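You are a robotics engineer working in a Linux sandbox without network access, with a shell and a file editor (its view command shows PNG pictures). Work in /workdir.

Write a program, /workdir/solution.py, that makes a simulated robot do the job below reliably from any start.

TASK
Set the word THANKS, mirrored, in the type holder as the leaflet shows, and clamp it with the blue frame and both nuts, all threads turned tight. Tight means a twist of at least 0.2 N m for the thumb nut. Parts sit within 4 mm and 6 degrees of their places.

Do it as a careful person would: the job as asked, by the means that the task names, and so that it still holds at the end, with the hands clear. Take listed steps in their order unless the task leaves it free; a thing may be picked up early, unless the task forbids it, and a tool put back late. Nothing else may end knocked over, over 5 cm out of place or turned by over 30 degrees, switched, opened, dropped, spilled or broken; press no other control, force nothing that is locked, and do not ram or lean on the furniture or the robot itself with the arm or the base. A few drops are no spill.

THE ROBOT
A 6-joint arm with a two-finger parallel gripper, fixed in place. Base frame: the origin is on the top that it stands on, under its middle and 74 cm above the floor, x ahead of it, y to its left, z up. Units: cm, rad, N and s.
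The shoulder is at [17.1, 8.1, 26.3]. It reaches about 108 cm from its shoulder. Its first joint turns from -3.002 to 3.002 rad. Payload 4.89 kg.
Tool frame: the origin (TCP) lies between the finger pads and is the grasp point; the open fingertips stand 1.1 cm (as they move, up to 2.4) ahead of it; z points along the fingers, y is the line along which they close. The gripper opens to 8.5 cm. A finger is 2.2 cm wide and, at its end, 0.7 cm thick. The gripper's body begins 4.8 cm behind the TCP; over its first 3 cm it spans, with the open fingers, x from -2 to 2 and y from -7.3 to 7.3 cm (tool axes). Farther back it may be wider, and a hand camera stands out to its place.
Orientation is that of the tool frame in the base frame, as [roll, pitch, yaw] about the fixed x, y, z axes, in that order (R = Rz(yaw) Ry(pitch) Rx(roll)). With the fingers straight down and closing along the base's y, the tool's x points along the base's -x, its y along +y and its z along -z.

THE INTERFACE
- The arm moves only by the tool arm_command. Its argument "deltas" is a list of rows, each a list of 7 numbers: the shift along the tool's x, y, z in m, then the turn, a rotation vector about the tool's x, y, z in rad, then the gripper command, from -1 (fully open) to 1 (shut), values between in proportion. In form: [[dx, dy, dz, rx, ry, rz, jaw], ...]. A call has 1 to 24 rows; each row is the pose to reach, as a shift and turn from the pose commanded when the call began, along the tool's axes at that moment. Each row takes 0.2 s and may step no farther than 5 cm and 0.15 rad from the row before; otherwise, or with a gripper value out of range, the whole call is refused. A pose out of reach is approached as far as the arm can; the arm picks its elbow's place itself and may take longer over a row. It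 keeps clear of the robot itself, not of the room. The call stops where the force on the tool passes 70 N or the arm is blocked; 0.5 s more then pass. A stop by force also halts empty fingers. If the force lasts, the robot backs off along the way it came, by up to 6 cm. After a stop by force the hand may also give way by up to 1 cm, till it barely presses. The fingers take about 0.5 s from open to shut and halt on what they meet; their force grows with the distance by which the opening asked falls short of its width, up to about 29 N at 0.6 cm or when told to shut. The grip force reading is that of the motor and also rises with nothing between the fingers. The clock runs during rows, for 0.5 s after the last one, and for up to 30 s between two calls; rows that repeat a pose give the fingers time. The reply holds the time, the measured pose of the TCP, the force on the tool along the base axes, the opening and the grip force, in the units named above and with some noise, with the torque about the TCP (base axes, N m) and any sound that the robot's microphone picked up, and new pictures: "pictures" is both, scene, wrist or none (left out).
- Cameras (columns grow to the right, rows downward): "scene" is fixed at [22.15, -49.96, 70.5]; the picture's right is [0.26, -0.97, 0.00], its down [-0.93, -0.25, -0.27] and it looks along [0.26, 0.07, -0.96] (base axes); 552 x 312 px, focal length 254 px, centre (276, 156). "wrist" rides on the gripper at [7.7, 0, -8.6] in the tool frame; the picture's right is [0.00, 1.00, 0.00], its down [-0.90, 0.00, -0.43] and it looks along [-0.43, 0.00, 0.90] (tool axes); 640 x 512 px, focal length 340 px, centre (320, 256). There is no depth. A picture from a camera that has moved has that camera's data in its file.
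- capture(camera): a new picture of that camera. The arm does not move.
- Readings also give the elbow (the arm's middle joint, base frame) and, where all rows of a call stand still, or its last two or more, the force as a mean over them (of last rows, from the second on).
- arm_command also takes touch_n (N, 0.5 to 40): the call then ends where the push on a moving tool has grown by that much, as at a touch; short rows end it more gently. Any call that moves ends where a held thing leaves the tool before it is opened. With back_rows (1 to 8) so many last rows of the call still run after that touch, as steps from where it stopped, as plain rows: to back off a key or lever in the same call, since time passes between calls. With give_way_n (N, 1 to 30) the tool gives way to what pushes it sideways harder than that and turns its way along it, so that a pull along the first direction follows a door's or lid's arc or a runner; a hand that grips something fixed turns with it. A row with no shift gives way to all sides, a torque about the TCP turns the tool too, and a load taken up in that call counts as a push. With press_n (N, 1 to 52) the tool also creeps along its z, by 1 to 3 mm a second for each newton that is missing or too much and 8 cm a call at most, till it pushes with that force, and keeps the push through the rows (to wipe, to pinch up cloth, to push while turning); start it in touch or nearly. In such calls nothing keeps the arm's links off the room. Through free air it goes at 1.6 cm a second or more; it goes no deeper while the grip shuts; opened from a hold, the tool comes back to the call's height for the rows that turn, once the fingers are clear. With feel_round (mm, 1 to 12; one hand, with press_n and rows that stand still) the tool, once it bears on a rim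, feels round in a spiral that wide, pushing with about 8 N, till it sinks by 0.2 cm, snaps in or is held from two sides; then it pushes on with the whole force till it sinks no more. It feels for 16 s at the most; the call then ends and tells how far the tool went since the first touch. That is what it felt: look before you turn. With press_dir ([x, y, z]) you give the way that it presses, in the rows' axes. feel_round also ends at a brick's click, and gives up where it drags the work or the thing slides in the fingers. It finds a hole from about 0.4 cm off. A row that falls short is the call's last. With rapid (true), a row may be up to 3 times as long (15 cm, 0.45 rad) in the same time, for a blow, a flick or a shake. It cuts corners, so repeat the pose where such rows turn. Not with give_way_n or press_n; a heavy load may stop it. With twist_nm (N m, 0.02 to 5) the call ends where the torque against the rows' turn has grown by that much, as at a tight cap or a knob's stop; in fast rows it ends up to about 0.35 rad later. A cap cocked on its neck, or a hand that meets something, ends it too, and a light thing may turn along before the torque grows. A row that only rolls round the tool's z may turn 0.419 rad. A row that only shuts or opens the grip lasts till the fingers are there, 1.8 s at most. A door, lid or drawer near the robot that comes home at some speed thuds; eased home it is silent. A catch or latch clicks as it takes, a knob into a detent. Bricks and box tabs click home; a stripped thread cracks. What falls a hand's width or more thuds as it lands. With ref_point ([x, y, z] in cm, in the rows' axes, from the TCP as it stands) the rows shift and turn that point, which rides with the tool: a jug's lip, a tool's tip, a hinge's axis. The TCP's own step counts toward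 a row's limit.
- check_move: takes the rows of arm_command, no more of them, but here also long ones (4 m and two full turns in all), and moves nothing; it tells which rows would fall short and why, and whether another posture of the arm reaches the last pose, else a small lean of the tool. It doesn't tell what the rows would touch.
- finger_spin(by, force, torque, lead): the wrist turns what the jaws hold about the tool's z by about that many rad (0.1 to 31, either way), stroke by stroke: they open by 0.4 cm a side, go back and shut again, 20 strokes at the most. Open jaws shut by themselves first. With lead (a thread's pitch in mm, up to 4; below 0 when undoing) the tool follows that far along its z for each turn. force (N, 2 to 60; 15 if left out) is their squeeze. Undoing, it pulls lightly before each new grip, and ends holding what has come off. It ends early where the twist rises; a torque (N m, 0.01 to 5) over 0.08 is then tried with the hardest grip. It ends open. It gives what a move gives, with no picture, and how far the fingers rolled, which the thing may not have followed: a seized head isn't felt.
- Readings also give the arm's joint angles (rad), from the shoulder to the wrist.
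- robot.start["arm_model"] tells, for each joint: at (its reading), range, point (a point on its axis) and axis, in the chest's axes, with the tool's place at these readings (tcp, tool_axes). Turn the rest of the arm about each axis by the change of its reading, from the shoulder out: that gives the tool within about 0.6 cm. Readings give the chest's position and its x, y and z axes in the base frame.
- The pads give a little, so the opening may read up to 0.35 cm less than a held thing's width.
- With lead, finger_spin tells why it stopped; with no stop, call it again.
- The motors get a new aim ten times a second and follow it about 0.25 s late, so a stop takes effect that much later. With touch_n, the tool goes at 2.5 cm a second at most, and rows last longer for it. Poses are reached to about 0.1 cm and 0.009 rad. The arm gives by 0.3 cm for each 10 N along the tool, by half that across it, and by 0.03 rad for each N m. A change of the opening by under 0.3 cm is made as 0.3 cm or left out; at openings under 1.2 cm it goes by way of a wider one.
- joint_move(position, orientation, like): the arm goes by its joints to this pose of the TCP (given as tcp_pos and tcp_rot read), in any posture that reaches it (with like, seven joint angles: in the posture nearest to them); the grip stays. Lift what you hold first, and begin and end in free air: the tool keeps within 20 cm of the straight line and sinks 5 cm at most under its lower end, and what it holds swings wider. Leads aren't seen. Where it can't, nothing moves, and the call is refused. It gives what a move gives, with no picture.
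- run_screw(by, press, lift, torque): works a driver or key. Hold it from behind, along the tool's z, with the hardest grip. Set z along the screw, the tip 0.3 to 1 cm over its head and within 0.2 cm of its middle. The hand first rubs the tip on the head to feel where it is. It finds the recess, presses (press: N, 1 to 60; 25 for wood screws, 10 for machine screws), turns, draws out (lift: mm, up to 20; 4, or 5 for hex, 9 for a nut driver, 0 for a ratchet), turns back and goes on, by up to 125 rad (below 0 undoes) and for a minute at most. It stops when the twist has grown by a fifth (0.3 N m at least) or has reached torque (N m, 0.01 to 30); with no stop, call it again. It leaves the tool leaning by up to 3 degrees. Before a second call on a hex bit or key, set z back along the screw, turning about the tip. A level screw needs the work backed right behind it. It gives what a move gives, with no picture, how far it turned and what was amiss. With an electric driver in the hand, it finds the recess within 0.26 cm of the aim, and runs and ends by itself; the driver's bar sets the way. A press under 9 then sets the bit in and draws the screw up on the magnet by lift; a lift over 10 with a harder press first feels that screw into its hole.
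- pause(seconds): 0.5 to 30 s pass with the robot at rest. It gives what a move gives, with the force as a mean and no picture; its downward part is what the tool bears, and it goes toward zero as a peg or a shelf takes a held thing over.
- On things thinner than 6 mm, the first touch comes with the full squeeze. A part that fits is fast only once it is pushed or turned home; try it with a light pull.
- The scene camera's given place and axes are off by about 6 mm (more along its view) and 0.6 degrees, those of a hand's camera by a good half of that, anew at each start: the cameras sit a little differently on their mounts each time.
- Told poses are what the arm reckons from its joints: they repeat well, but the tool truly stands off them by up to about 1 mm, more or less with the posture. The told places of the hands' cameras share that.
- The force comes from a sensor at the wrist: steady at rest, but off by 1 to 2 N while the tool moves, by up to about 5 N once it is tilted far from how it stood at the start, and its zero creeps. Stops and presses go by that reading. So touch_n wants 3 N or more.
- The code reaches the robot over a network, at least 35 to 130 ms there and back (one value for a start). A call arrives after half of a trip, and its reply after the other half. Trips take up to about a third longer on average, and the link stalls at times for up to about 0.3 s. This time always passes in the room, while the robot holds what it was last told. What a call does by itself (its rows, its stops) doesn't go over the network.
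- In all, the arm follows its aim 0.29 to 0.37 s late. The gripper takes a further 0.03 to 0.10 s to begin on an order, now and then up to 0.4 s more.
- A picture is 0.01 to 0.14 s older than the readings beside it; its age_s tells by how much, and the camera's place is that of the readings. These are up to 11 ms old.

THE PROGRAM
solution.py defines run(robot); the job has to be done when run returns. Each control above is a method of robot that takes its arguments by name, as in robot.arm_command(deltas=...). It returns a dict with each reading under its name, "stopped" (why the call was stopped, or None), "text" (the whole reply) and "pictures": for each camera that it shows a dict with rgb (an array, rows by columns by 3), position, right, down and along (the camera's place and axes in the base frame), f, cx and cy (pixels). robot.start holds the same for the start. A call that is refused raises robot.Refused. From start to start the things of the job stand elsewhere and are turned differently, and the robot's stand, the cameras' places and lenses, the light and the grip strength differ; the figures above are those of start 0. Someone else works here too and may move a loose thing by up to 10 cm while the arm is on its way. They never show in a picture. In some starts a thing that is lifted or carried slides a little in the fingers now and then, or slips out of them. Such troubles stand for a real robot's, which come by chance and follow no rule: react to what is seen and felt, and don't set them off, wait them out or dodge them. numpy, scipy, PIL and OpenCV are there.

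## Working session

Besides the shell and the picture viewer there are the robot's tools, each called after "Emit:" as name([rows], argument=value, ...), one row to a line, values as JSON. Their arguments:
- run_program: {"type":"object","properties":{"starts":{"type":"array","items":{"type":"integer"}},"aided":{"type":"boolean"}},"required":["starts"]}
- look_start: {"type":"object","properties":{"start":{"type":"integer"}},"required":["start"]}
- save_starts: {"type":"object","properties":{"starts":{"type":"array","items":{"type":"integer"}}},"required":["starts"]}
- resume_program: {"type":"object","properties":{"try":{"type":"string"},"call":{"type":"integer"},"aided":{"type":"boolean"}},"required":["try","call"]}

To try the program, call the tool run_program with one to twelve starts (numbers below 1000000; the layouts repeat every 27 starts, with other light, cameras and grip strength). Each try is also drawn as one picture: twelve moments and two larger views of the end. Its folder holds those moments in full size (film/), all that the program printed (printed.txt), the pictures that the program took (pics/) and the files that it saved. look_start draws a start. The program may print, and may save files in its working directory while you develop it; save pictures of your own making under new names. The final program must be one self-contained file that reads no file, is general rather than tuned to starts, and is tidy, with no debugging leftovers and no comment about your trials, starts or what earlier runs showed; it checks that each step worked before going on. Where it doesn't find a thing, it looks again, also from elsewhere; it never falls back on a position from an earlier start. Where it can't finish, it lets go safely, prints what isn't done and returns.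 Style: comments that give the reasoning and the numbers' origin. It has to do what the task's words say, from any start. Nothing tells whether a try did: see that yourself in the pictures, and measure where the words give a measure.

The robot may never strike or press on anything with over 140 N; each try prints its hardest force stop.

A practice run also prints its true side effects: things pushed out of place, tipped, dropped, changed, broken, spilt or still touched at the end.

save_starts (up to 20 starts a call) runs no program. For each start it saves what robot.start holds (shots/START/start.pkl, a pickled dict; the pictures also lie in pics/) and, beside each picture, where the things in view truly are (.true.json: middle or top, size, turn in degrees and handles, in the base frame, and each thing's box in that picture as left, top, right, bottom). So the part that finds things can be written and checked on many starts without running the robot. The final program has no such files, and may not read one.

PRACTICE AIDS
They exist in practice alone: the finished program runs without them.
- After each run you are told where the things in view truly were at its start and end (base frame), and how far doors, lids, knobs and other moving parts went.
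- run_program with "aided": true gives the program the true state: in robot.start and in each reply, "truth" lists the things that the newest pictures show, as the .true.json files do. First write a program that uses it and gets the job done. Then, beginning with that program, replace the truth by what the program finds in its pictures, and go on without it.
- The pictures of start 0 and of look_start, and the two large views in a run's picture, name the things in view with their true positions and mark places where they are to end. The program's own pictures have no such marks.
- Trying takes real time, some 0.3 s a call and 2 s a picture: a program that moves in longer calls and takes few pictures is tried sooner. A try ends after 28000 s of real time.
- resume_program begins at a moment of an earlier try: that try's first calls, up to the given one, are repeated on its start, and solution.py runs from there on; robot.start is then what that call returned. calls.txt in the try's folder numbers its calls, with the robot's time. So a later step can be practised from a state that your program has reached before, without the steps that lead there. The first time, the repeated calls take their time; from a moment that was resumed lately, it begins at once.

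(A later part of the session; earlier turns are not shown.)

```bash
cd /workdir; cat src/e_finding.py src/f_small.py
```

```text
# ---------------------------------------------------------------- finding the large things

def tint(image):
    """Logarithms of red to green, of blue to green, and of green: the first two stay the same in shade."""
    red, green, blue = np.log(cv2.GaussianBlur(image, (0, 0), 0.7) + 4).transpose(2, 0, 1)
    return np.array([red - green, blue - green, green])


def table_tint(views):
    """The green table is the reference that takes out the camera's colour cast and brightness."""
    t = np.hstack([tint(view.image)[:, ::4, ::4].reshape(3, -1) for view in views])
    return np.median(t[:, (t[0] < -0.1) & (t[1] > -0.45) & (t[1] < 0.2) & (t[2] > 3.5)], axis=1)


def colours(image, table):
    """Masks of the materials.  The limits lie midway between the tints measured on them."""
    red, blue, light = tint(image) - table[:, None, None]
    brass = (blue < -0.75) & (red - 0.4 * blue < 1.9) & (light > -1.1)
    brass = cv2.morphologyEx(brass.astype(np.uint8), cv2.MORPH_CLOSE, np.ones((3, 3), np.uint8)) > 0
    return dict(green=(red > -0.45) & (red < 0.14) & (abs(blue) < 0.2) & (light > -0.9),
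                wood=(red > 0.3) & (red < 0.75) & (blue < -0.07) & (blue > -0.62) & (light > -0.25),
                grey=(red > 0.15) & (red < 0.6) & (blue > -0.07) & (blue < 0.55) & (light > -1.5),
                blue=(blue > 0.55) & (red < 0.15) & (light > -2.2),
                brown=(red > 0.58) & (blue < 0.05) & (light < 0.2),
                dark=light < -0.85, brass=brass)


class TopView:
    """The views laid together on a level, as seen from straight above."""
    CELL = 0.4

    def __init__(self, views, hiders=(), x=(-28, 66), y=(-112, 22)):
        self.views, self.hiders = views, list(hiders)
        self.places = np.dstack(np.meshgrid(np.arange(*x, self.CELL), np.arange(*y, self.CELL)))
        self.levels = {}

    def sights(self, z):
        """For each view: where the cells lie in it, and how much it counts there."""
        if z not in self.levels:
            points = np.dstack([self.places, np.full(self.places.shape[:2], z)])
            self.levels[z] = []
            for view in self.views:
                pixels, ray = view.project(points), view.camera.p - points
                seen = view.in_picture(pixels) & (ray @ view.camera.R[:, 2] < 0)
                seen &= view.sample(pixels, view.blocked.astype(np.uint8), cv2.INTER_NEAREST) == 0
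                seen[seen] = ~hidden(points[seen], view.camera.p, self.hiders)
                self.levels[z].append((pixels, seen * (ray[..., 2] / np.linalg.norm(ray, axis=2)) ** 4))
        return self.levels[z]

    def share(self, colour, z, of_parts=False):
        """For each cell: the share of the views that show this colour there, or a new part of it."""
        total = found = np.zeros(self.places.shape[:2])
        for view, (pixels, weight) in zip(self.views, self.sights(z)):
            mask = (view.parts if of_parts else view.colours)[colour] > 0
            total, found = total + weight, found + weight * view.sample(pixels, mask.astype(np.float32))
        return (found / np.maximum(total, 0.02)).astype(np.float32)

    def cell(self, point):
        """The row and column of the cell under a point."""
        index = np.round((point[:2] - self.places[0, 0]) / self.CELL).astype(int)[::-1]
        return tuple(np.clip(index, 0, np.subtract(self.places.shape[:2], 1)))

    def depth_in(self, mask):
        """For each cell: how far it is from the nearest cell outside the mask."""
        return cv2.distanceTransform(mask.astype(np.uint8), cv2.DIST_L2, 5) * self.CELL

    def patch(self, reach):
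        steps = np.arange(-np.ceil(reach / self.CELL), np.ceil(reach / self.CELL) + 1) * self.CELL
        return np.dstack(np.meshgrid(steps, steps))

    def covered(self, solids, margin=0.0):
        """The cells under these boxes."""
        points = np.dstack([self.places, np.zeros(self.places.shape[:2])])
        mask = np.zeros(points.shape[:2], bool)
        for pose, solid in solids:
            mask |= distance_to((pose.inv() @ points)[..., :2], solid[:, :2]) < margin
        return mask

    def search(self, zones, within, level=0.0):
        """How well a pattern is met at best, from 0 to 1, and at what pose on the level.  A
        zone is a colour, a height, and the rectangles (x range, y range) that show it."""
        boxes = [[box(x, y, 0)[:, :2] for x, y in areas] for _, _, areas in zones]
        patch = self.patch(max(np.linalg.norm(abs(b).max(0)) for group in boxes for b in group))
        layers = [self.share(colour, level + z) for colour, z, _ in zones]
        best = (0.0, Pose())
        for yaw in ring(120):
            local, score = patch @ turn(z=yaw)[:2, :2], 0
            for layer, group in zip(layers, boxes):
                kernel = np.any([distance_to(local, b) <= 0 for b in group], axis=0).astype(np.float32)
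                score = score + cv2.filter2D(layer, -1, kernel / kernel.sum(), borderType=cv2.BORDER_CONSTANT)
            cell = np.unravel_index((score * within).argmax(), score.shape)
            if score[cell] / len(zones) > best[0]:
                best = (float(score[cell]) / len(zones), flat(*self.places[cell], level, yaw))
        return best

    def table(self):
        """The table's lowest and highest x and y.  It is square to the robot, and takes in
        all large green stretches."""
        green = cv2.morphologyEx((self.share("green", 0) > 0.6).astype(np.uint8), cv2.MORPH_OPEN, np.ones((5, 5)))
        _, labels, stats, _ = cv2.connectedComponentsWithStats(green)
        large = np.flatnonzero(stats[1:, cv2.CC_STAT_AREA] * self.CELL ** 2 > 150) + 1
        places = self.places[np.isin(labels, large)]
        return np.array([places.min(0), places.max(0)])

    def inside(self, area):
        """For each cell: how far inside this rectangle it lies."""
        return -distance_to(self.places, area)

    def spots(self, colour, floor, raised):
        """Blobs of a small part's size, as (rank, point); on the `raised` cells they may lie on
        top of others.  Those with known floor all round them rank first; true parts reach 0.3 to 1."""
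        distance, heights = np.linalg.norm(self.patch(3.4), axis=2), np.array([1.4, 2.8, 4.3])
        core, rim = distance < 1.0, (distance > 2.3) & (distance < 3.4)
        scores = np.array([cv2.GaussianBlur(cv2.filter2D(
            self.share(colour, z, True), -1, core / core.sum() - rim / rim.sum()), (0, 0), 1.0) for z in heights])
        scores[-1] *= raised
        score, points = scores.max(0), np.dstack([self.places, heights[scores.argmax(0)]])
        peaks = (score == cv2.dilate(score, np.ones((9, 9), np.uint8))) & (score > 0.1)
        rank = score * (0.2 + cv2.filter2D(floor, -1, rim / rim.sum()) ** 2)
        return [(float(r), point) for r, point in zip(rank[peaks], points[peaks])]


def border(x, y, near, far):
    """The strips round a rectangle, from near to far outside it."""
    return ([(x, (s * (y + near), s * (y + far))) for s in (1, -1)]
            + [((s * (x + near), s * (x + far)), y) for s in (1, -1)])


# What the large things look like from above; the steel may be anything from black to white.
HOLDER_LOOKS = [("grey", 0.9, [(12.2, 2.7)]), ("brown", 1.3, [(0.8, (8, 13))]),
                ("green", 0.9, border(12.5, 3.0, 0.5, 1.5))]
FRAME_LOOKS = [("blue", 0.4, [((s * 6.9, s * 11.6), 1.8) for s in (1, -1)]),
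               ("blue", 0.4, border(6.5, 1.16, 0.1, 0.7))]
BOARD_LOOKS = [("wood", 0.9, border(9.2, 8.2, 0.0, 1.2)), ("green", 0.9, border(10.5, 9.5, 0.2, 1.4))]
LEAFLET_LOOKS = [("grey", 0, [(20.5, (0.3, 2.5))]), ("green", 0, [(21, (-2.0, -0.3))]),
                 ("green", 0, [((s * 21.5, s * 23.5), (-1.0, 0.6)) for s in (1, -1)])]


# ---------------------------------------------------------------- finding the small parts

FACE_CELL = 0.08


def face_pattern(sort):
    """The top of a letter as a small picture, rows along y: 1 on the face, 0 on its ground."""
    size = np.round(np.array([sort.half, BODY_Y]) * 2 / FACE_CELL - 2).astype(int) // 2 * 2 + 1
    fine = np.zeros(size[::-1] * 8, np.uint8)
    lines = [np.round((line / FACE_CELL + size / 2) * 8 - 0.5).astype(np.int32) for line in sort.face]
    cv2.fillPoly(fine, lines, 255)
    small = cv2.resize(fine, tuple(map(int, size)), interpolation=cv2.INTER_AREA).astype(np.float32) / 255
    return cv2.GaussianBlur(small, (0, 0), 0.7)


PATTERNS = {name: face_pattern(sort) for name, sort in SORTS.items() if sort.face}


def face_picture(view, pose, size):
    """The plane of a letter's face as this view shows it.  The blue channel parts face from brass."""
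    x, y = np.meshgrid(*[(np.arange(n) - (n - 1) / 2) * FACE_CELL for n in size])
    return view.sample(view.project(pose @ np.dstack([x, y, np.full(x.shape, FACE_Z)])))[..., 1:].mean(2)


def facing(views, pose, hiders=()):
    """The views that show the face of a letter at this pose, the best first."""
    centre = pose @ [0, 0, FACE_Z]
    merit = [(view.camera.p - centre) @ pose.R[:, 2] / norm(view.camera.p - centre) ** 2 for view in views]
    rim = pose @ np.c_[rectangle(0.8, 0.8), [FACE_Z] * 4]
    return [view for m, view in sorted(zip(merit, views), key=lambda pair: -pair[0])
            if m * norm(view.camera.p - centre) > 0.35 and all(view.shows(p, hiders) for p in rim)]


def likeness(views, sort, pose):
    """How much the face seen at this pose is like the sort's, up to 1."""
    pattern = PATTERNS[sort.name]
    scores = [cv2.matchTemplate(face_picture(view, pose, np.add(pattern.shape[::-1], 2)), pattern,
                                cv2.TM_CCOEFF_NORMED).max() for view in facing(views, pose)[:3]]
    return float(np.mean(scores)) if scores else 0.0


def read_face(views, around, reach, yaws, hiders=()):
    """Look for a face within reach of a pose, in its plane.  Returns (likeness, pose) by letter."""
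    views, size = facing(views, around, hiders)[:3], 2 * int((reach + BODY_Y) / FACE_CELL) + 1
    best = {name: (0.0, around) for name in PATTERNS}
    for yaw in yaws if views else ():
        pose = around @ flat(0, 0, 0, yaw)
        pictures = [face_picture(view, pose, (size, size)) for view in views]
        for name, pattern in PATTERNS.items():
            score = sum(cv2.matchTemplate(p, pattern, cv2.TM_CCOEFF_NORMED) for p in pictures) / len(views)
            _, top, _, cell = cv2.minMaxLoc(score)
            if top > best[name][0]:
                best[name] = (top, pose @ flat(*(cell - (np.array(score.shape[::-1]) - 1) / 2) * FACE_CELL))
    return best


def morphed(mask, operation, size):
    return cv2.morphologyEx(mask.astype(np.uint8), operation, np.ones((size, size), np.uint8)) > 0


def mark_parts(view, table, holder, known):
    """Note, by colour, where a view shows small parts that are not known yet: 1 on them,
    -1 where there is none, 0 where it cannot be told.  `known` is solids by colour."""
    has, light = view.colours, tint(view.image)[2]
    brassy = view.cover(known["brass"] + [(holder, FERRULE)], 2)
    handle = view.cover(placed(holder, HANDLE_SOLIDS), 1) & has["brown"] & ~has["brass"]
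    plain = has["green"] | has["wood"] | has["blue"] | handle
    # A letter's face has the colour of wood; its dark ground closes it in.
    not_brass = has["green"] | ~morphed(~(plain | has["grey"]), cv2.MORPH_CLOSE, 9)
    brass = 1.0 * (has["brass"] & ~plain & ~brassy) - not_brass
    # The holder may be as dark as the spacer is in another light, but the spacer on it is darker still.
    bare = view.cover(placed(holder, HOLDER.solids), 2) & ~view.cover(known["blue"], -2)
    plate = view.cover([(holder, box(12, 2, (PLATE_TOP, PLATE_TOP)))]) & bare & ~brassy
    near = [cv2.GaussianBlur((plate * layer).astype(np.float32), (0, 0), 30) for layer in (light, 1)]
    darker = morphed(plate & (light < near[0] / (near[1] + 1e-6) - 0.25), cv2.MORPH_OPEN, 5)
    unknown = ~(bare | brassy | view.cover(known["steel"], 2)) | darker
    # The floor beyond the table's edge is grey too; only what is much darker stands out against it.
    floor = distance_to(view.ground(), table) > -0.5
    unknown &= ~floor | (light < np.median(np.r_[light[floor & ~view.blocked], 0]) - 0.9)
    steel = 1.0 * ((has["grey"] | has["dark"]) & unknown & ~plain & ~has["brass"]) - (plain | has["brass"])
    # A nut's upright sides mirror the table, a little darker than it is.
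    mirrored = has["green"] & (light < np.median(np.r_[light[has["green"]], 0]) - 0.35)
    masks = dict(brass=brass, steel=np.where(plate & ~darker, -1, steel), nut=steel * ~mirrored,
                 blue=2.0 * has["blue"] - 1)
    view.parts = {colour: (mask * ~view.blocked).astype(np.float32) for colour, mask in masks.items()}


# Ways in which a piece may lie, 20 to 30 degrees apart; half a turn about its own z changes nothing.
# On its side it is tilted by 90 degrees, on the edge of its foot by 103.
LEANS = [turn(*(deg(tilt) * np.array([np.cos(a), np.sin(a), 0])))
         for tilt, count in ((0, 1), (22, 4), (45, 4), (68, 6), (90, 6), (103, 4), (125, 4), (158, 4), (180, 1))
         for a in ring(2 * count)[:count]]


def outline_guesses(views, sort, point, count=8):
    """The poses near a point whose outlines best cover the part in all views."""
    cell, middle = 0.1, np.array([0, 0, 1.1])
    steps = np.arange(-42, 43) * cell
    windows = []
    for view in views:
        away = (view.camera.p - point) / norm(view.camera.p - point)
        u = np.cross(view.camera.R[:, 1], away)
        axes = np.array([u / norm(u), np.cross(away, u) / norm(u), away])
        grid = point + np.dstack(np.meshgrid(steps, steps)) @ axes[:2]
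        windows.append((view.camera.p, axes, view.sample(view.project(grid), view.parts[sort.colour])))
    guesses = []
    for R in (turn(z=yaw) @ lean for lean in LEANS for yaw in ring(30)):
        score, normal, right = 0.0, np.zeros((3, 3)), np.zeros(3)
        for eye, axes, mask in windows:
            shadow = np.zeros((49, 49), np.float32)
            for solid in sort.solids:
                q = (corners(solid) - middle) @ R.T @ axes.T
                q = q[:, :2] / (1 - q[:, 2:] / norm(eye - point)) / cell + 24
                cv2.fillConvexPoly(shadow, cv2.convexHull((q * 8).astype(np.int32)), 1, shift=3)
            _, top, _, at = cv2.minMaxLoc(cv2.matchTemplate(mask, shadow, cv2.TM_CCORR))
            score += top
            # The piece's middle is the point nearest to the rays through its outlines.
            ray = point + (np.array(at) - 18) * cell @ axes[:2] - eye
            across = np.eye(3) - np.outer(ray, ray) / (ray @ ray)
            normal, right = normal + across, right + across @ eye
        centre = np.linalg.solve(normal + 1e-3 * np.eye(3), right + 1e-3 * point)
        guesses.append((score, Pose(centre - R @ middle, R)))
    chosen = []
    for _, pose in sorted(guesses, key=lambda g: -g[0]):
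        if all(np.trace(pose.R.T @ other.R) < 2.8 for other in chosen):   # over 25 degrees apart
            chosen.append(pose)
            if len(chosen) == count:
                break
    return chosen


def outline_share(views, shape, pose):
    """How well the outline at this pose and the part's colour cover each other, up to 1."""
    shares = []
    for view in views:
        mask, solids = view.parts["nut" if shape.name == "nut" else shape.colour], placed(pose, shape.solids)
        inner, outer = view.cover(solids), view.cover(solids, 5)
        rim = outer & ~inner
        if inner.any() and rim.any():
            shares.append(1 - (mask[inner] < 0).mean() - (mask[rim] > 0).mean())
    return float(np.mean(shares)) if shares else 0.0


FREELY = np.array([0.3, 0.3, 0.3, 0.2, 0.2, 0.2])   # how far a guess may be off, any way
SURE = 0.7   # the merit above which a part counts as recognised


def edge_share(views, shape, pose, hiders=()):
    """The share of a part's edges that the views show at this pose."""
    met = np.concatenate([Match(view, shape, pose, 2, hiders).agreement() for view in views])
    return float(met.mean()) if len(met) >= 20 else 0.0


def unrest(shape, pose, solids):
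    """By how much, beyond the fit's error, a part would sink into the table and the things on it, or float."""
    points = pose @ shape.points
    gap = min(points[:, 2].min(), gap_between(points, solids))
    return max(-gap - 0.12, gap - 0.2, 0)


def fitted(views, shape, guess, spread, hiders):
    """Fit a small part and judge it: by its edges, by its face or else its outline, and by how it rests."""
    pose, _ = fit(views, shape, guess, spread, (6, 4, 3, 2, 2), hiders)
    if shape.name in PATTERNS:
        other = likeness(views, shape, pose)
    else:
        other = outline_share(views, shape, pose)
    return Piece(shape, pose, (edge_share(views, shape, pose, hiders) + other - unrest(shape, pose, hiders)) / 2)


def stood(views, piece, levels, hiders):
    """A piece that seems to stand nearly upright on a level does so exactly."""
    level = min(levels, key=lambda z: abs(z - piece.pose.p[2]))
    if piece.pose.tilt > deg(7) or abs(level - piece.pose.p[2]) > 0.3:
        return piece
    return fitted(views, piece.shape, piece.pose.levelled().at_height(level), lying(0.3, 0.1), hiders)


def best_of(pieces):
    return max(pieces, key=lambda piece: piece.merit, default=None)


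def likely_letters(reading):
    """The two letters that a face is most like, if it is like any."""
    ranked = sorted(reading.items(), key=lambda item: -item[1][0])[:2]
    return [(SORTS[name], pose) for name, (score, pose) in ranked if score > 0.5]


def examine_letter(views, point, levels, hiders):
    """The letter near a point, from close views.  Most stand upright on a known level, some
    lean.  A face turned sideways mirrors the table too dimly to be read, and gives a blank."""
    found = [fitted(views, sort, guess, lying(0.3, 0.1), hiders) for level in levels
             for sort, guess in likely_letters(read_face(views, flat(*point[:2], level), 1.8, ring(60), hiders))]
    if found and best_of(found).merit > SURE:
        return best_of(found)
    middling = BLANKS["K"]
    rough = [fitted(views, middling, guess, FREELY, hiders) for guess in outline_guesses(views, middling, point)]
    yaws = np.add.outer([0, np.pi], deg([-18, -12, -6, 0, 6, 12, 18])).ravel()
    for pose in (piece.pose for piece in rough if piece.pose.tilt < deg(60)):
        for sort, guess in likely_letters(read_face(views, pose, 0.6, yaws, hiders)):
            found.append(fitted(views, sort, fit(views, sort, guess, FREELY, (6, 4, 3, 3), hiders)[0], FREELY, hiders))
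    if not found or best_of(found).merit < SURE:
        found = [fitted(views, blank, piece.pose, FREELY, hiders)
                 for piece in sorted(rough, key=lambda piece: -piece.merit)[:4] for blank in BLANKS.values()]
    return stood(views, best_of(found), levels, hiders)


def examine_spacer(views, point, levels, hiders):
    """The black spacer shows little but its outline, so of poses that fit about equally
    well, one in which it can lie still is taken."""
    sort = SORTS["spacer"]
    found = [stood(views, fitted(views, sort, guess, FREELY, hiders), levels, hiders)
             for guess in outline_guesses(views, sort, point)]
    return max(found, key=lambda piece: piece.merit + 0.05 * (abs(piece.pose.R[2, [0, 2]]).max() > np.cos(deg(6))))


def examine_nut(views, point, levels, hiders):
    upright = [fit(views, NUT, flat(*point[:2], level), lying(0.8, 1e-4), (20, 14, 10, 8), hiders)[0] for level in levels]
    found = [fitted(views, NUT, pose, lying(0.3, 1e-4), hiders) for pose in upright]
    found += [fitted(views, WHOLE_NUT, pose @ Pose(UP * NUT_HIGH, turn(x=np.pi)), lying(0.3, 1e-4), hiders)
              for pose in upright]   # upside down
    if best_of(found).merit < SURE:   # it may lean on something, or stand on its rim
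        on_rim = [flat(*point[:2], level + NUT_RADIUS, yaw) @ Pose([-0.8, 0, 0], turn(y=np.pi / 2))
                  for level in levels[:2] for yaw in ring(12)]
        for pose in [piece.pose for piece in found] + on_rim:
            guess, _ = fit(views, NUT, pose, FREELY, (12, 10, 8, 8, 6), hiders)
            found.append(stood(views, fitted(views, WHOLE_NUT, guess, FREELY, hiders), levels, hiders))
    nut = best_of(found)
    return Piece(NUT, nut.pose @ flat(0, 0, 0, heading(nut.pose.R[2])), nut.merit)   # turned till its y is level


def examine_steel(views, point, levels, hiders):
    """A nut may look as dark as the spacer, and the spacer's top as light as a nut."""
    nut = examine_nut(views, point, levels, hiders)
    return nut if nut.merit > 0.78 else best_of([nut, examine_spacer(views, point, levels, hiders)])


def examine_frame(views, point, levels, hiders):
    """The frame lies on the table or on its rest, or at a slant on whatever it fell on."""
    top, found = TopView(views, (), *np.add.outer(point[:2], [-28, 28])), []
    for level in (0, FRAME_LAID, 2.3, 3.4):
        _, guess = top.search(FRAME_LOOKS, np.linalg.norm(top.places - point[:2], axis=2) < 14, level)
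        for roll, reaches in itertools.product((0, 0.5, -0.5), ((24, 16, 12, 8), (10, 8))):
            pose, _ = fit(views, FRAME, guess @ Pose(R=turn(x=roll)), [1, 1, 1, 0.1, 0.1, 0.1], reaches, hiders)
            found.append(fitted(views, FRAME, pose, FREELY, hiders))
    return best_of(found + [stood(views, best_of(found), levels + [FRAME_LAID], hiders)])
```

```bash
cd /workdir; cat src/g_grips.py src/h_bench.py
```

```text
# ---------------------------------------------------------------- choosing grips

LIFT = 5.0     # a grip is approached from this far above
TRAVEL = 3.6   # hand and load travel above this height, which clears all but the leaflet
GAP = 0.15     # the least room beside a finger; neighbours count as larger by the same


class Grip:
    """The tool's pose in a part's frame, given by the place midway between the fingertips."""

    def __init__(self, tip, R, width, cost=0.0):
        self.pose, self.width, self.cost = Pose(tip - R[:, 2] * fingertip(width), R), width, cost


def setting_grips(shape):
    """The grips by which a part can be set in the holder."""
    if shape is FRAME:   # 2.4 off the middle, the camera looks straight down through a stud's hole
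        return [Grip([x * np.cos(yaw), 0, z], fingers_down(yaw), shape.width, z + 0.1 * abs(x - 2.4))
                for x in (2.4, 0, -2.4) for z in (0.05, 0.2) for yaw in ring(2)]
    if shape is NUT:     # the fingertips clear of the frame; from the handle's side the holder is seen best
        return [Grip([0, 0, z], fingers_down(yaw), shape.width, z + abs(yaw - np.pi / 2))
                for z in (0.45, 0.7) for yaw in (np.pi / 2, np.pi / 4, 0.75 * np.pi, 0, np.pi)]
    # Above the foot, and shifted so that the 2.2 wide fingers stay 0.15 short of the neighbour.
    return [Grip([1.25 - shape.half, 0, z], fingers_down(yaw), shape.width, z + 0.05 * yaw)
            for z in (0.85, 1.15, 1.4) for yaw in ring(2)]


@functools.lru_cache(None)
def moving_grips(shape):
    """All grips in which the pads cover a good part of two opposite sides."""
    if shape is FRAME:   # across its whole width, or by one bar with a finger in the window
        return [Grip([x, y, z], fingers_down(yaw), width, 0.1 * abs(x) + abs(y) + z) for x in np.linspace(-5, 5, 7)
                for y, width in ((0, shape.width), (1.59, 0.86), (-1.59, 0.86)) for z in (0.05, 0.2) for yaw in ring(2)]
    # A pair of sides: a frame with y across them, their half length, their heights, the width between.
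    if shape is NUT:
        sides = [(flat(0, 0, BOSS_HIGH, yaw), 0.15, 0, NUT_HIGH - BOSS_HIGH, shape.width) for yaw in ring(6) / 2]
    else:
        length = FACE_Z if shape.colour == "brass" else shape.top
        sides = [(Pose(), shape.half, FOOT_HIGH + 0.2, shape.top, 2 * BODY_Y),   # the body, missing the foot
                 (Pose(), shape.half, 0, FOOT_HIGH, 2 * FOOT_Y),                 # the foot
                 (flat(0, 0, 0, np.pi / 2), BODY_Y, 0, shape.top, 2 * shape.half),               # the flanks
                 (Pose([0, 0.7, length / 2], turn(x=np.pi / 2)), shape.half - 0.15, 0, 1.4, length)]   # the ends
    grips = []
    for (frame, half, low, high, width), yaw, pitch in itertools.product(sides, ring(2), ring(48)):
        x, z = np.reshape(np.meshgrid(np.linspace(-half, half, 13), np.linspace(0, high, 24)), (2, -1))
        R = fingers_down(yaw) @ turn(y=pitch)
        whole = 2 * half * (high - low) if shape is not NUT else 3.0
        for shift, depth in itertools.product((0, 0.4, -0.4, 0.8, -0.8, 1.2, -1.2), (0.7, 0.35, 0, -0.3)):
            tip = UP * (low + high) / 2 + R @ [shift, 0, depth]
            q = (np.c_[x, 0 * x, z] - tip) @ R
            covered = (abs(q[:, 0]) < 1.1) & (q[:, 2] < 0)
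            area = whole * covered[z >= low].mean()
            if area > min(0.33 * whole, 0.9) and not covered[z < low].any():
                grips.append(Grip(frame @ tip, frame.R @ R, width, 0.8 / area + 0.1 * abs(shift)))
    return grips


def resting_poses(shape):
    """The ways in which a part lies still on the table, upright first."""
    turns = [np.eye(3)]
    if isinstance(shape, Sort):
        turns += [turn(y=deg(90 * s)) for s in (1, -1)] + [turn(x=deg(103 * s)) for s in (1, -1)]
    if shape is NUT:
        turns += [turn(y=deg(90)) @ turn(z=yaw) for yaw in ring(12)]
    points = np.vstack([corners(solid) for solid in shape.solids])
    return [Pose(-UP * (points @ R[2]).min(), R) for R in turns]


def slant(tool):
    """The angle between the fingers and straight down."""
    return np.pi - tool.tilt


def off_table(tool, width):
    """A quick first test: the hand points downward and is clear of the table."""
    if slant(tool) > deg(67):
        return False
    hand = hand_balls(round(width, 1))
    return (hand[:, :3] @ tool.R[2] + tool.p[2] - hand[:, 3]).min() > GAP


def above(tool, distance):
    """Backed out of a grip: upward, but square to the line along which the fingers close."""
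    way = UP - tool.R[:, 1] * tool.R[2, 1]
    return tool.shifted(way * distance / norm(way))


def opening_for(tool, width, room):
    """An opening with which the fingers can get into and out of a grip, or None."""
    if room.clearance(tool, width) > GAP:
        for opening in (width + 1.7, width + 0.9):
            if all(room.clearance(above(tool, d), opening) > GAP for d in (0, LIFT, 0.6, 1.3, 2.2, 3.5)):
                return opening
    return None


Plan = collections.namedtuple("Plan", "grip pose opening stop")


def plan_grip(piece, setting, room, places, crowding):
    """How to take a piece: by one of the `setting` grips if it can be, else by a grip in
    which it is put down at a better `stop`, on one of the free `places`.  The plan's pose
    is the piece's, turned as the grip needs it.  None if there is no way."""
    shape, rests = piece.shape, resting_poses(piece.shape)
    stops = [[place @ rest for place in places] for rest in rests]

    def cost(grip, tool):
        # Middling angles of the last joint leave room to correct the aim.
        return grip.cost + crowding(tool, grip.width) + 0.5 * max(abs(Posture(tool).wrist[2]) - 2.6, 0)

    @functools.lru_cache(None)
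    def plan(pose, moves):
        if moves == 0:
            options = [(grip, pose @ flat(0, 0, 0, yaw)) for grip in setting for yaw in shape.turns]
            for grip, turned in sorted(options, key=lambda o: cost(o[0], o[1] @ o[0].pose)):
                opening = opening_for(turned @ grip.pose, grip.width, room)
                if opening:
                    return Plan(grip, turned, opening, None)
            return None
        way_in = functools.lru_cache(None)(lambda grip: opening_for(pose @ grip.pose, grip.width, room))
        options = []
        for grip in moving_grips(shape):
            tool = pose @ grip.pose
            if off_table(tool, grip.width):
                options += [(cost(grip, tool) + slant(tool) ** 2 + slant(rest @ grip.pose) ** 2, grip, ends)
                            for rest, ends in zip(rests, stops if moves > 1 else stops[:1])
                            if off_table(rest @ grip.pose, grip.width)]
        for _, grip, ends in sorted(options, key=lambda o: o[0]):
            for stop in sorted(ends, key=lambda end: abs(Posture(end @ grip.pose).wrist[2])) if way_in(grip) else ():
                if opening_for(stop @ grip.pose, grip.width, room) and plan(stop, moves - 1):
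                    return Plan(grip, pose, way_in(grip), stop)
        return None

    return plan(piece.pose, 0) or plan(piece.pose, 1) or plan(piece.pose, 2) or plan(piece.pose, 3)


def plan_push(piece, others, table):
    """Start and end of a level stroke with which the shut fingers shove a piece about 2 cm
    away from the `others` and not off the table.  None if there is no way."""
    points, room, itself = piece.pose @ piece.shape.points, Room(others), Room(piece.solids)
    freed = {a: sum(gap_between(points + turn(z=a)[:, 0] * d, others) for d in (1, 2)) for a in ring(16, piece.pose.yaw)}
    for angle in sorted(freed, key=freed.get, reverse=True)[:6]:
        way, aside, _ = turn(z=angle).T
        if freed[angle] < 0 or distance_to((piece.centre + 2 * way)[:2], table) > -2:
            continue
        # Best is a push that is low and through the middle.
        for point in sorted(points[::2], key=lambda point: abs((point - piece.centre) @ aside) + point[2]):
            for side in (1, -1):
                start = Pose(point - 1.1 * way + UP * (fingertip(0) - 0.3), fingers_down(angle + side * np.pi / 2))
                down = [above(start, d) for d in (0, 0.4, 0.8, 1.4, 2.2, LIFT)]
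                stroke = [start.shifted(way * d) for d in (0.8, 1.6, 2.4)]
                if (all(itself.clearance(tool, 0) > GAP for tool in down)
                        and all(room.clearance(tool, 0) > GAP for tool in down + stroke)):
                    return start, stroke[-1]
    return None


# ---------------------------------------------------------------- knowing the bench

# From here the hand camera sees the whole table: x, y, z, the camera's side, and a lean away from it.
SURVEY = [(26, -58, 32, 0, 0.35), (22, -68, 30, 0, 0), (27, -22, 30, 0, 0), (44, -22, 30, 0.4, 0),
          (44, -60, 30, 0, 0), (38, -75, 30, 2.0, 0.25), (16, -78, 30, 1.57, 0.25)]
OVER_ALL = 27.5     # the leaflet, the tallest thing, is 26.5 high
WIDE_BERTH = 1.3    # kept from the leaflet, which the lightest touch would shift
LIKELY = 0.25       # a spot of this rank is worth a close look

Spot = collections.namedtuple("Spot", "rank colour point")
# By colour: how a spot is examined, in how many views, from what distance.
CLOSE_LOOKS = dict(brass=(examine_letter, 2, 8.5), steel=(examine_steel, 3, 8.5), blue=(examine_frame, 3, 20))


class Bench:
    """What is known of the table, and the moves and looks that keep it known."""

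    def __init__(self, robot):
        self.arm, self.mount, self.table_tint = Arm(robot), TOLD_MOUNT, None
        self.table = self.holder = self.board = self.leaflet = self.frame_rest = None
        self.loose = []      # pieces that lie about
        self.spots = []      # places where the last views suggest more of them
        self.set = []        # pieces in the holder, in its frame
        self.held = None     # the piece in the fingers, in the tool's frame
        self.grip = None     # how it was taken
        self.missed = {}     # by name: where a piece was when it went missing
        self.surveys, self.lowest, self.holder_sure = 0, OVER_ALL, False

    # ---- obstacles

    def tall(self, margin=WIDE_BERTH):
        return grown([(self.leaflet @ pose, solid) for pose, solid in LEAFLET_SOLIDS], margin) if self.leaflet else []

    def large(self):
        things = (self.holder, HOLDER.solids), (self.board, BOARD.solids), (self.frame_rest, REST_SOLIDS)
        return [(pose, solid) for pose, solids in things if pose for solid in solids]

    def set_solids(self):
        return [solid for piece in self.set for solid in piece.carried_by(self.holder).solids]

    def pieces(self):
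        return self.loose + [piece.carried_by(self.holder) for piece in self.set]

    def solids(self, but=None, margin=WIDE_BERTH):
        small = [solid for piece in self.loose if piece is not but for solid in piece.solids] + self.set_solids()
        small += [(flat(*spot.point[:2]), box(1.6, 1.6, (0, 3))) for spot in self.spots if spot.rank > LIKELY]
        small += [(Pose(place), box(1, 1, 1)) for place in self.arm.stalls]
        return self.tall(margin) + self.large() + grown(small, GAP)

    def hiders(self, point=None, within=7):
        """What may stand between the camera and the table, or near a part at this point."""
        solids = self.tall(0)[:1] + [(Pose(), PEDESTAL)]
        if point is not None:
            others = [solid for piece in self.pieces() if norm(piece.centre - point) > 0.5 for solid in piece.solids]
            solids += [(pose, solid) for pose, solid in grown(self.large() + others, -0.03)
                       if distance_to(pose.inv() @ point, solid) < within]
        return solids

    def crowding(self, tool, width):
        """A cost for fingers that come down close to anything, known or not."""
        outside = tool @ [[0, side * (width / 2 + 2), fingertip(width)] for side in (1, -1)]
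        return sum(0.3 * max(1 - self.floor_room[self.map.cell(point)], 0) for point in outside)

    def free_places(self, shape):
        """Where to put a part down: the frame on its rest, others on one of three bare spots
        of the table, near the holder and at a handy reach."""
        if shape is FRAME:
            return [self.frame_rest @ flat(0, 0, FRAME_LAID, yaw) for yaw in FRAME.turns]
        places, taken = self.map.places, [piece.centre for piece in self.loose] + [spot.point for spot in self.spots]
        reach = np.linalg.norm(places - SHOULDER[:2], axis=2)
        room, chosen = np.minimum(self.table_room, self.map.depth_in(~self.map.covered(self.tall(7)))), []
        for point in taken:
            room = np.minimum(room, np.linalg.norm(places - point[:2], axis=2) - 1.5)
        for _ in range(3):
            merit = np.minimum(room, 6.5) - 0.02 * np.linalg.norm(places - self.holder.p[:2], axis=2)
            merit -= 0.2 * np.maximum(abs(reach - 62) - 14, 0)
            chosen.append(places[np.unravel_index(merit.argmax(), merit.shape)])
            room = room * (np.linalg.norm(places - chosen[-1], axis=2) > 9)
        return [flat(*place, 0, yaw) for place in chosen for yaw in ring(8)]

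    # ---- moving

    def move(self, target, step, **options):
        """A straight move that minds the held piece.  Tells whether a touch ended it."""
        stopped = self.arm.line(target, step, **options)
        if self.held:
            if stopped:
                self.arm.wait()
            if self.arm.opening < 0.4:   # no part is taken by less than 0.8
                piece, self.held = self.held.carried_by(self.arm.tool), None
                self.arm.line(self.arm.tool.shifted(UP * 3))
                self.miss(piece, "slipped out of the fingers")
        if stopped and not options:
            raise Mishap("the arm was stopped on its way")
        return bool(stopped)

    def rise(self):
        """Straight up, till the fingers are over everything.  Where that would bring the
        elbow to the mast, the wrist leans outward on the way."""
        start, room = self.arm.tool, Room([])
        ends = [tool_from_wrist(start.at_height(max(start.p[2], 33)).p, Posture(start).wrist + [pitch, 0, 0])
                for pitch in (0, 0.15, 0.3, 0.45)]
        self.move(max(ends, key=lambda end: min(room.clearance(end, WIDE), 2.5) - 6 * slant(end)), 3.0)

    def travel_room(self):
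        return Room(self.solids(), self.lowest)

    def reach(self, target):
        """Go through free air to a pose above the things; tells whether there was a way."""
        room, load = self.travel_room(), np.zeros((0, 3))
        if self.held:
            load = np.vstack([pose @ corners(solid) for pose, solid in self.held.solids])
        way = route(self.arm.tool, target, lambda tool: room.clearance(tool, self.arm.opening, load))
        for pose in way:
            self.move(pose, 3.0 if self.held else 4.5)
        return bool(way)

    def go(self, target):
        if not self.reach(target):
            raise Mishap("there is no clear way for the arm")

    # ---- looking

    def look(self):
        self.arm.wait(2, pictures="wrist")
        view = View(self.arm.reply["pictures"]["wrist"], self.arm.tool, self.arm.opening, self.mount)
        if self.table_tint is not None:
            view.colours = colours(view.image, self.table_tint)
        return view

    def look_from(self, poses):
        """Views from those of the poses that can be reached."""
        room = self.travel_room()
        self.arm.set_opening(WIDE)
        return [self.look() for pose in poses if room.clearance(pose, WIDE) > 0.6 and self.reach(pose)]

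    def look_at(self, point, count, distance=8.5, before=(), facing=np.zeros(3)):
        """Views with the point that far ahead of the TCP, each from a new side, and as
        near as can be to the way `facing`."""
        views, room, poses = list(before), self.travel_room(), []
        for wrist in itertools.product((0, 0.2, -0.2, 0.45, -0.45), (0, 0.25, -0.25, 0.5, -0.5), ring(12, -2.88)):
            R = tool_from_wrist(point, wrist).R
            poses.append(tool_from_wrist(point - R @ [4.3 - 0.45 * distance, 0, distance], wrist))

        def way(camera):
            return (camera.p - point) / norm(camera.p - point)

        def cost(pose):
            seen_from = way(pose @ self.mount)
            alike = max((seen_from @ way(view.camera) - np.cos(deg(40)) for view in views), default=0)
            rolling = abs(Posture(pose).wrist[2] - Posture(self.arm.tool).wrist[2])
            return 1.5 * slant(pose) + 0.15 * rolling + 10 * max(alike, 0) - 4 * seen_from @ facing

        for _ in range(count):
            free = (pose for pose in sorted(poses, key=cost) if room.clearance(pose, WIDE) > 0.7
                    and not hidden(point[None], (pose @ self.mount).p, self.tall(1))[0])
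            views += self.look_from(itertools.islice(free, 1))
        return views

    def survey(self):
        """Look over the whole table, each time from other places, and find the large things."""
        shift, turning = [([0, 0], 0), ([4, 3], 0.5), ([-3, 5], -0.5)][self.surveys % 3]
        views = self.look_from(Pose([x + shift[0], y + shift[1], z], fingers_down(yaw + turning) @ turn(y=-lean))
                               for x, y, z, yaw, lean in SURVEY)
        self.surveys += 1
        self.table_tint = table_tint(views)
        for view in views:
            view.colours = colours(view.image, self.table_tint)
        top = self.find_scenery(views)
        holder = self.find(top, HOLDER, HOLDER_LOOKS, 0)
        self.holder, self.holder_sure = holder or self.holder, bool(holder)
        return top

    def find_scenery(self, views):
        """Find table, leaflet and board; returns the views laid together."""
        top = TopView(views)
        self.table = top.table()
        self.leaflet = self.find(top, LEAFLET, LEAFLET_LOOKS, 5) or self.leaflet
        top = TopView(views, self.hiders())
        self.board = self.find(top, BOARD, BOARD_LOOKS, 0) or self.board
        return top

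    def find(self, top, shape, looks, margin, level=0.0):
        """A large thing's pose, or None.  True matches score over 0.8, others under 0.6."""
        score, guess = top.search(looks, top.inside(self.table) > margin, level)
        pose, _ = fit(top.views, shape, guess, lying(1.5, 0.1), (12, 8, 6, 4, 3), top.hiders)
        note("find", shape.name, round(score, 2), round(_, 2), pose)  #D
        return pose if score > 0.62 else None

    def draw_map(self, top):
        """Note where the table is bare, and where small parts seem to lie."""
        self.map = top
        self.table_room = top.depth_in(top.share("green", 0) > 0.4)
        self.floor_room = top.depth_in(self.floor(top) > 0.4)
        self.loose = [piece for piece in self.loose if piece.shape not in BLANKS.values()]   # worth a new look
        self.spots = []
        self.note_spots(top)

    def floor(self, top):
        board = top.covered(placed(self.board, BOARD.solids), 0.5) if self.board else 0
        return np.maximum(top.share("green", 0), top.share("wood", BOARD_FLOOR) * board).astype(np.float32)

    def mark(self, views):
        known = collections.defaultdict(list, brass=placed(self.frame_rest, REST_SOLIDS))   # its wood, in shade
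        for piece in self.pieces():
            known[piece.shape.colour] += piece.solids
        for view in views:
            mark_parts(view, self.table, self.holder, known)
        return views

    def note_spots(self, top):
        self.mark(top.views)
        inside, small = top.inside(self.table), [solid for piece in self.pieces() for solid in piece.solids]
        never = top.covered(self.tall(0)[1:2] + [(Pose(), PEDESTAL)], 0.6) | (inside < 0.3)
        floor = np.maximum(self.floor(top), top.covered(self.large() + small, 0.5) | (inside < 1))
        raised = top.covered(self.set_solids(), 1.0)
        # The parts are laid out within half a metre of the holder; other things lie farther off.
        found = [Spot(rank * np.interp(norm(point - self.holder.p), (48, 60), (1, 0.3)), colour, point)
                 for colour in ("brass", "steel") for rank, point in top.spots(colour, floor, raised)
                 if not never[top.cell(point)]]
        found, self.spots = sorted(found + self.spots, key=lambda spot: -spot.rank), []
        for spot in found:
            if all(norm((spot.point - other.point)[:2]) > 2 for other in self.spots if other.colour == spot.colour):
                self.spots.append(spot)

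    def take_stock(self):
        """Find the large things, calibrate the camera on holder and frame, and map the table."""
        self.rise()
        for attempt in range(3):
            top = self.survey()
            frame = self.find(top, FRAME, FRAME_LOOKS, 0, FRAME_LAID)
            note("survey", self.holder, frame, self.leaflet, self.board)  #D
            if not (self.holder_sure and frame) or (attempt < 2 and not (self.leaflet and self.board)):
                continue
            self.lowest = TRAVEL
            close = self.look_from(tool_from_wrist(self.holder.p + UP * 14, [0, 0, roll]) for roll in (-2.3, -0.8, 0.8, 2.3))
            views = top.views + close
            self.mount, (self.holder, frame) = calibrate(views, [(HOLDER, self.holder), (FRAME, frame)])
            met = [fit([view], HOLDER, self.holder, lying(0.01, 1e-4), (2,))[1] for view in close]
            note("calibrated", TOLD_MOUNT.step_to(self.mount), np.round(met, 2), self.holder)  #D
            if len(met) > 1 and min(met) > 0.45:
                break
        else:
            raise Trouble("the holder and the frame were not both found")
        self.frame_rest, self.loose = frame.at_height(0), [Piece(FRAME, frame, 1.0)]
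        self.draw_map(self.find_scenery(views))

    def refit(self, views):
        """Leaflet and board once more: close views place the edges that are near to a part best."""
        if self.leaflet:
            self.leaflet = fit(views, LEAFLET, self.leaflet, lying(0.5, 0.02), (8, 6, 4, 3))[0]
        if self.board:
            self.board = fit(views, BOARD, self.board, lying(0.3, 0.01), (8, 6, 4, 3), self.hiders())[0]

    def survey_again(self):
        for _ in range(3):
            top = self.survey()
            if self.holder_sure:
                self.draw_map(top)
                return top
        raise Trouble("the holder was not found again")

    # ---- the small parts

    def miss(self, piece, why):
        """Give up what is known of a piece, and the present try.  Its last place is worth a
        close look even if nothing shows there from afar: it may lie on top of its like."""
        self.loose = [other for other in self.loose if other is not piece]
        self.missed[piece.name] = piece.centre
        self.spots.append(Spot(LIKELY / 3, piece.shape.colour, np.minimum(piece.centre, [np.inf, np.inf, 3])))
        raise Mishap(f"the {piece.name} {why}")

    def examine(self, spot):
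        """Take a close look at a spot and note what lies there."""
        self.spots = [other for other in self.spots if other is not spot]
        method, count, distance = CLOSE_LOOKS[spot.colour]
        views, hiders = self.mark(self.look_at(spot.point, count, distance)), self.hiders(spot.point, distance)
        if len(views) < 2:
            return
        levels = [0.0, BOARD_FLOOR]
        if distance_to(self.holder.inv() @ spot.point, box(12.5, 3, 9)) < 0:
            levels += [PLATE_TOP, NUT_SEAT, POCKET_FLOOR + FACE_Z]
        piece = method(views, spot.point, levels, hiders)
        is_blank = piece.shape in BLANKS.values()
        if (is_blank or piece.merit < SURE) and (piece.merit > 0.5 or spot.rank > LIKELY):
            point = piece.centre if piece.merit > 0.5 else spot.point
            for side in (1, -1):   # its ends show best how it lies
                views = self.look_at(point, 1, distance, views, side * piece.pose.R[:, 2])
            piece = method(self.mark(views), point, levels, hiders)
        note("examined", spot.colour, round(spot.rank, 2), piece)  #D
        # A letter that stands and still cannot be read may be a spare one, and is left alone.
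        if piece.merit > 0.64 and not (piece.shape in BLANKS.values() and piece.pose.tilt < 0.1):
            self.refit(views)
            self.loose = [other for other in self.loose if norm(other.centre - piece.centre) > 1.2
                          and (other.shape is not piece.shape or piece.name in ("nut", "letter"))] + [piece]
            self.spots = [other for other in self.spots if norm((other.point - piece.centre)[:2]) > 2]

    def examine_round(self, piece):
        """Examine the likely spots that may be in the way of the fingers at a piece."""
        while spots := [spot for spot in self.spots if spot.rank > LIKELY and norm(spot.point - piece.centre) < 6.5]:
            self.examine(spots[0])

    def known(self, shape):
        return best_of([piece for piece in self.loose if piece.shape is shape])

    def locate(self, shape):
        """A loose part: from what is known, from a look round the place where it went
        missing, or from new surveys.  For a letter, it may be a blank that has to be
        stood up before it can be read."""
        last = self.missed.pop(shape.name, self.missed.pop("letter", None))

        def promise(spot):   # nothing gets much over 10 cm from where it was
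            return spot.rank * (4 if last is not None and norm(spot.point - last) < 13 else 1)

        for search in range(3):
            if search:
                top = self.survey_again()
                if shape is FRAME:
                    _, seen = top.search(FRAME_LOOKS, top.inside(self.table) > 0, FRAME_LAID)
                    self.spots.append(Spot(1.0, FRAME.colour, seen.p))
            elif last is not None and shape is not FRAME:
                self.note_spots(TopView(self.look_at(np.r_[last[:2], 1.5], 3, 18), self.hiders()))
            for _ in range(11):
                spots = [spot for spot in self.spots
                         if spot.colour == shape.colour and promise(spot) > LIKELY / (1 + 2 * search)]
                if self.known(shape) or self.known(BLANKS.get(shape.name)) or not spots:
                    break
                self.examine(max(spots, key=promise))
            blanks = [piece for piece in self.loose if piece.shape in BLANKS.values() and shape.name in BLANKS]
            if self.known(shape) or blanks:
                return self.known(shape) or min(blanks, key=lambda piece: abs(piece.shape.half - shape.half))
        raise Trouble(f"the {shape.name} was not found")
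```

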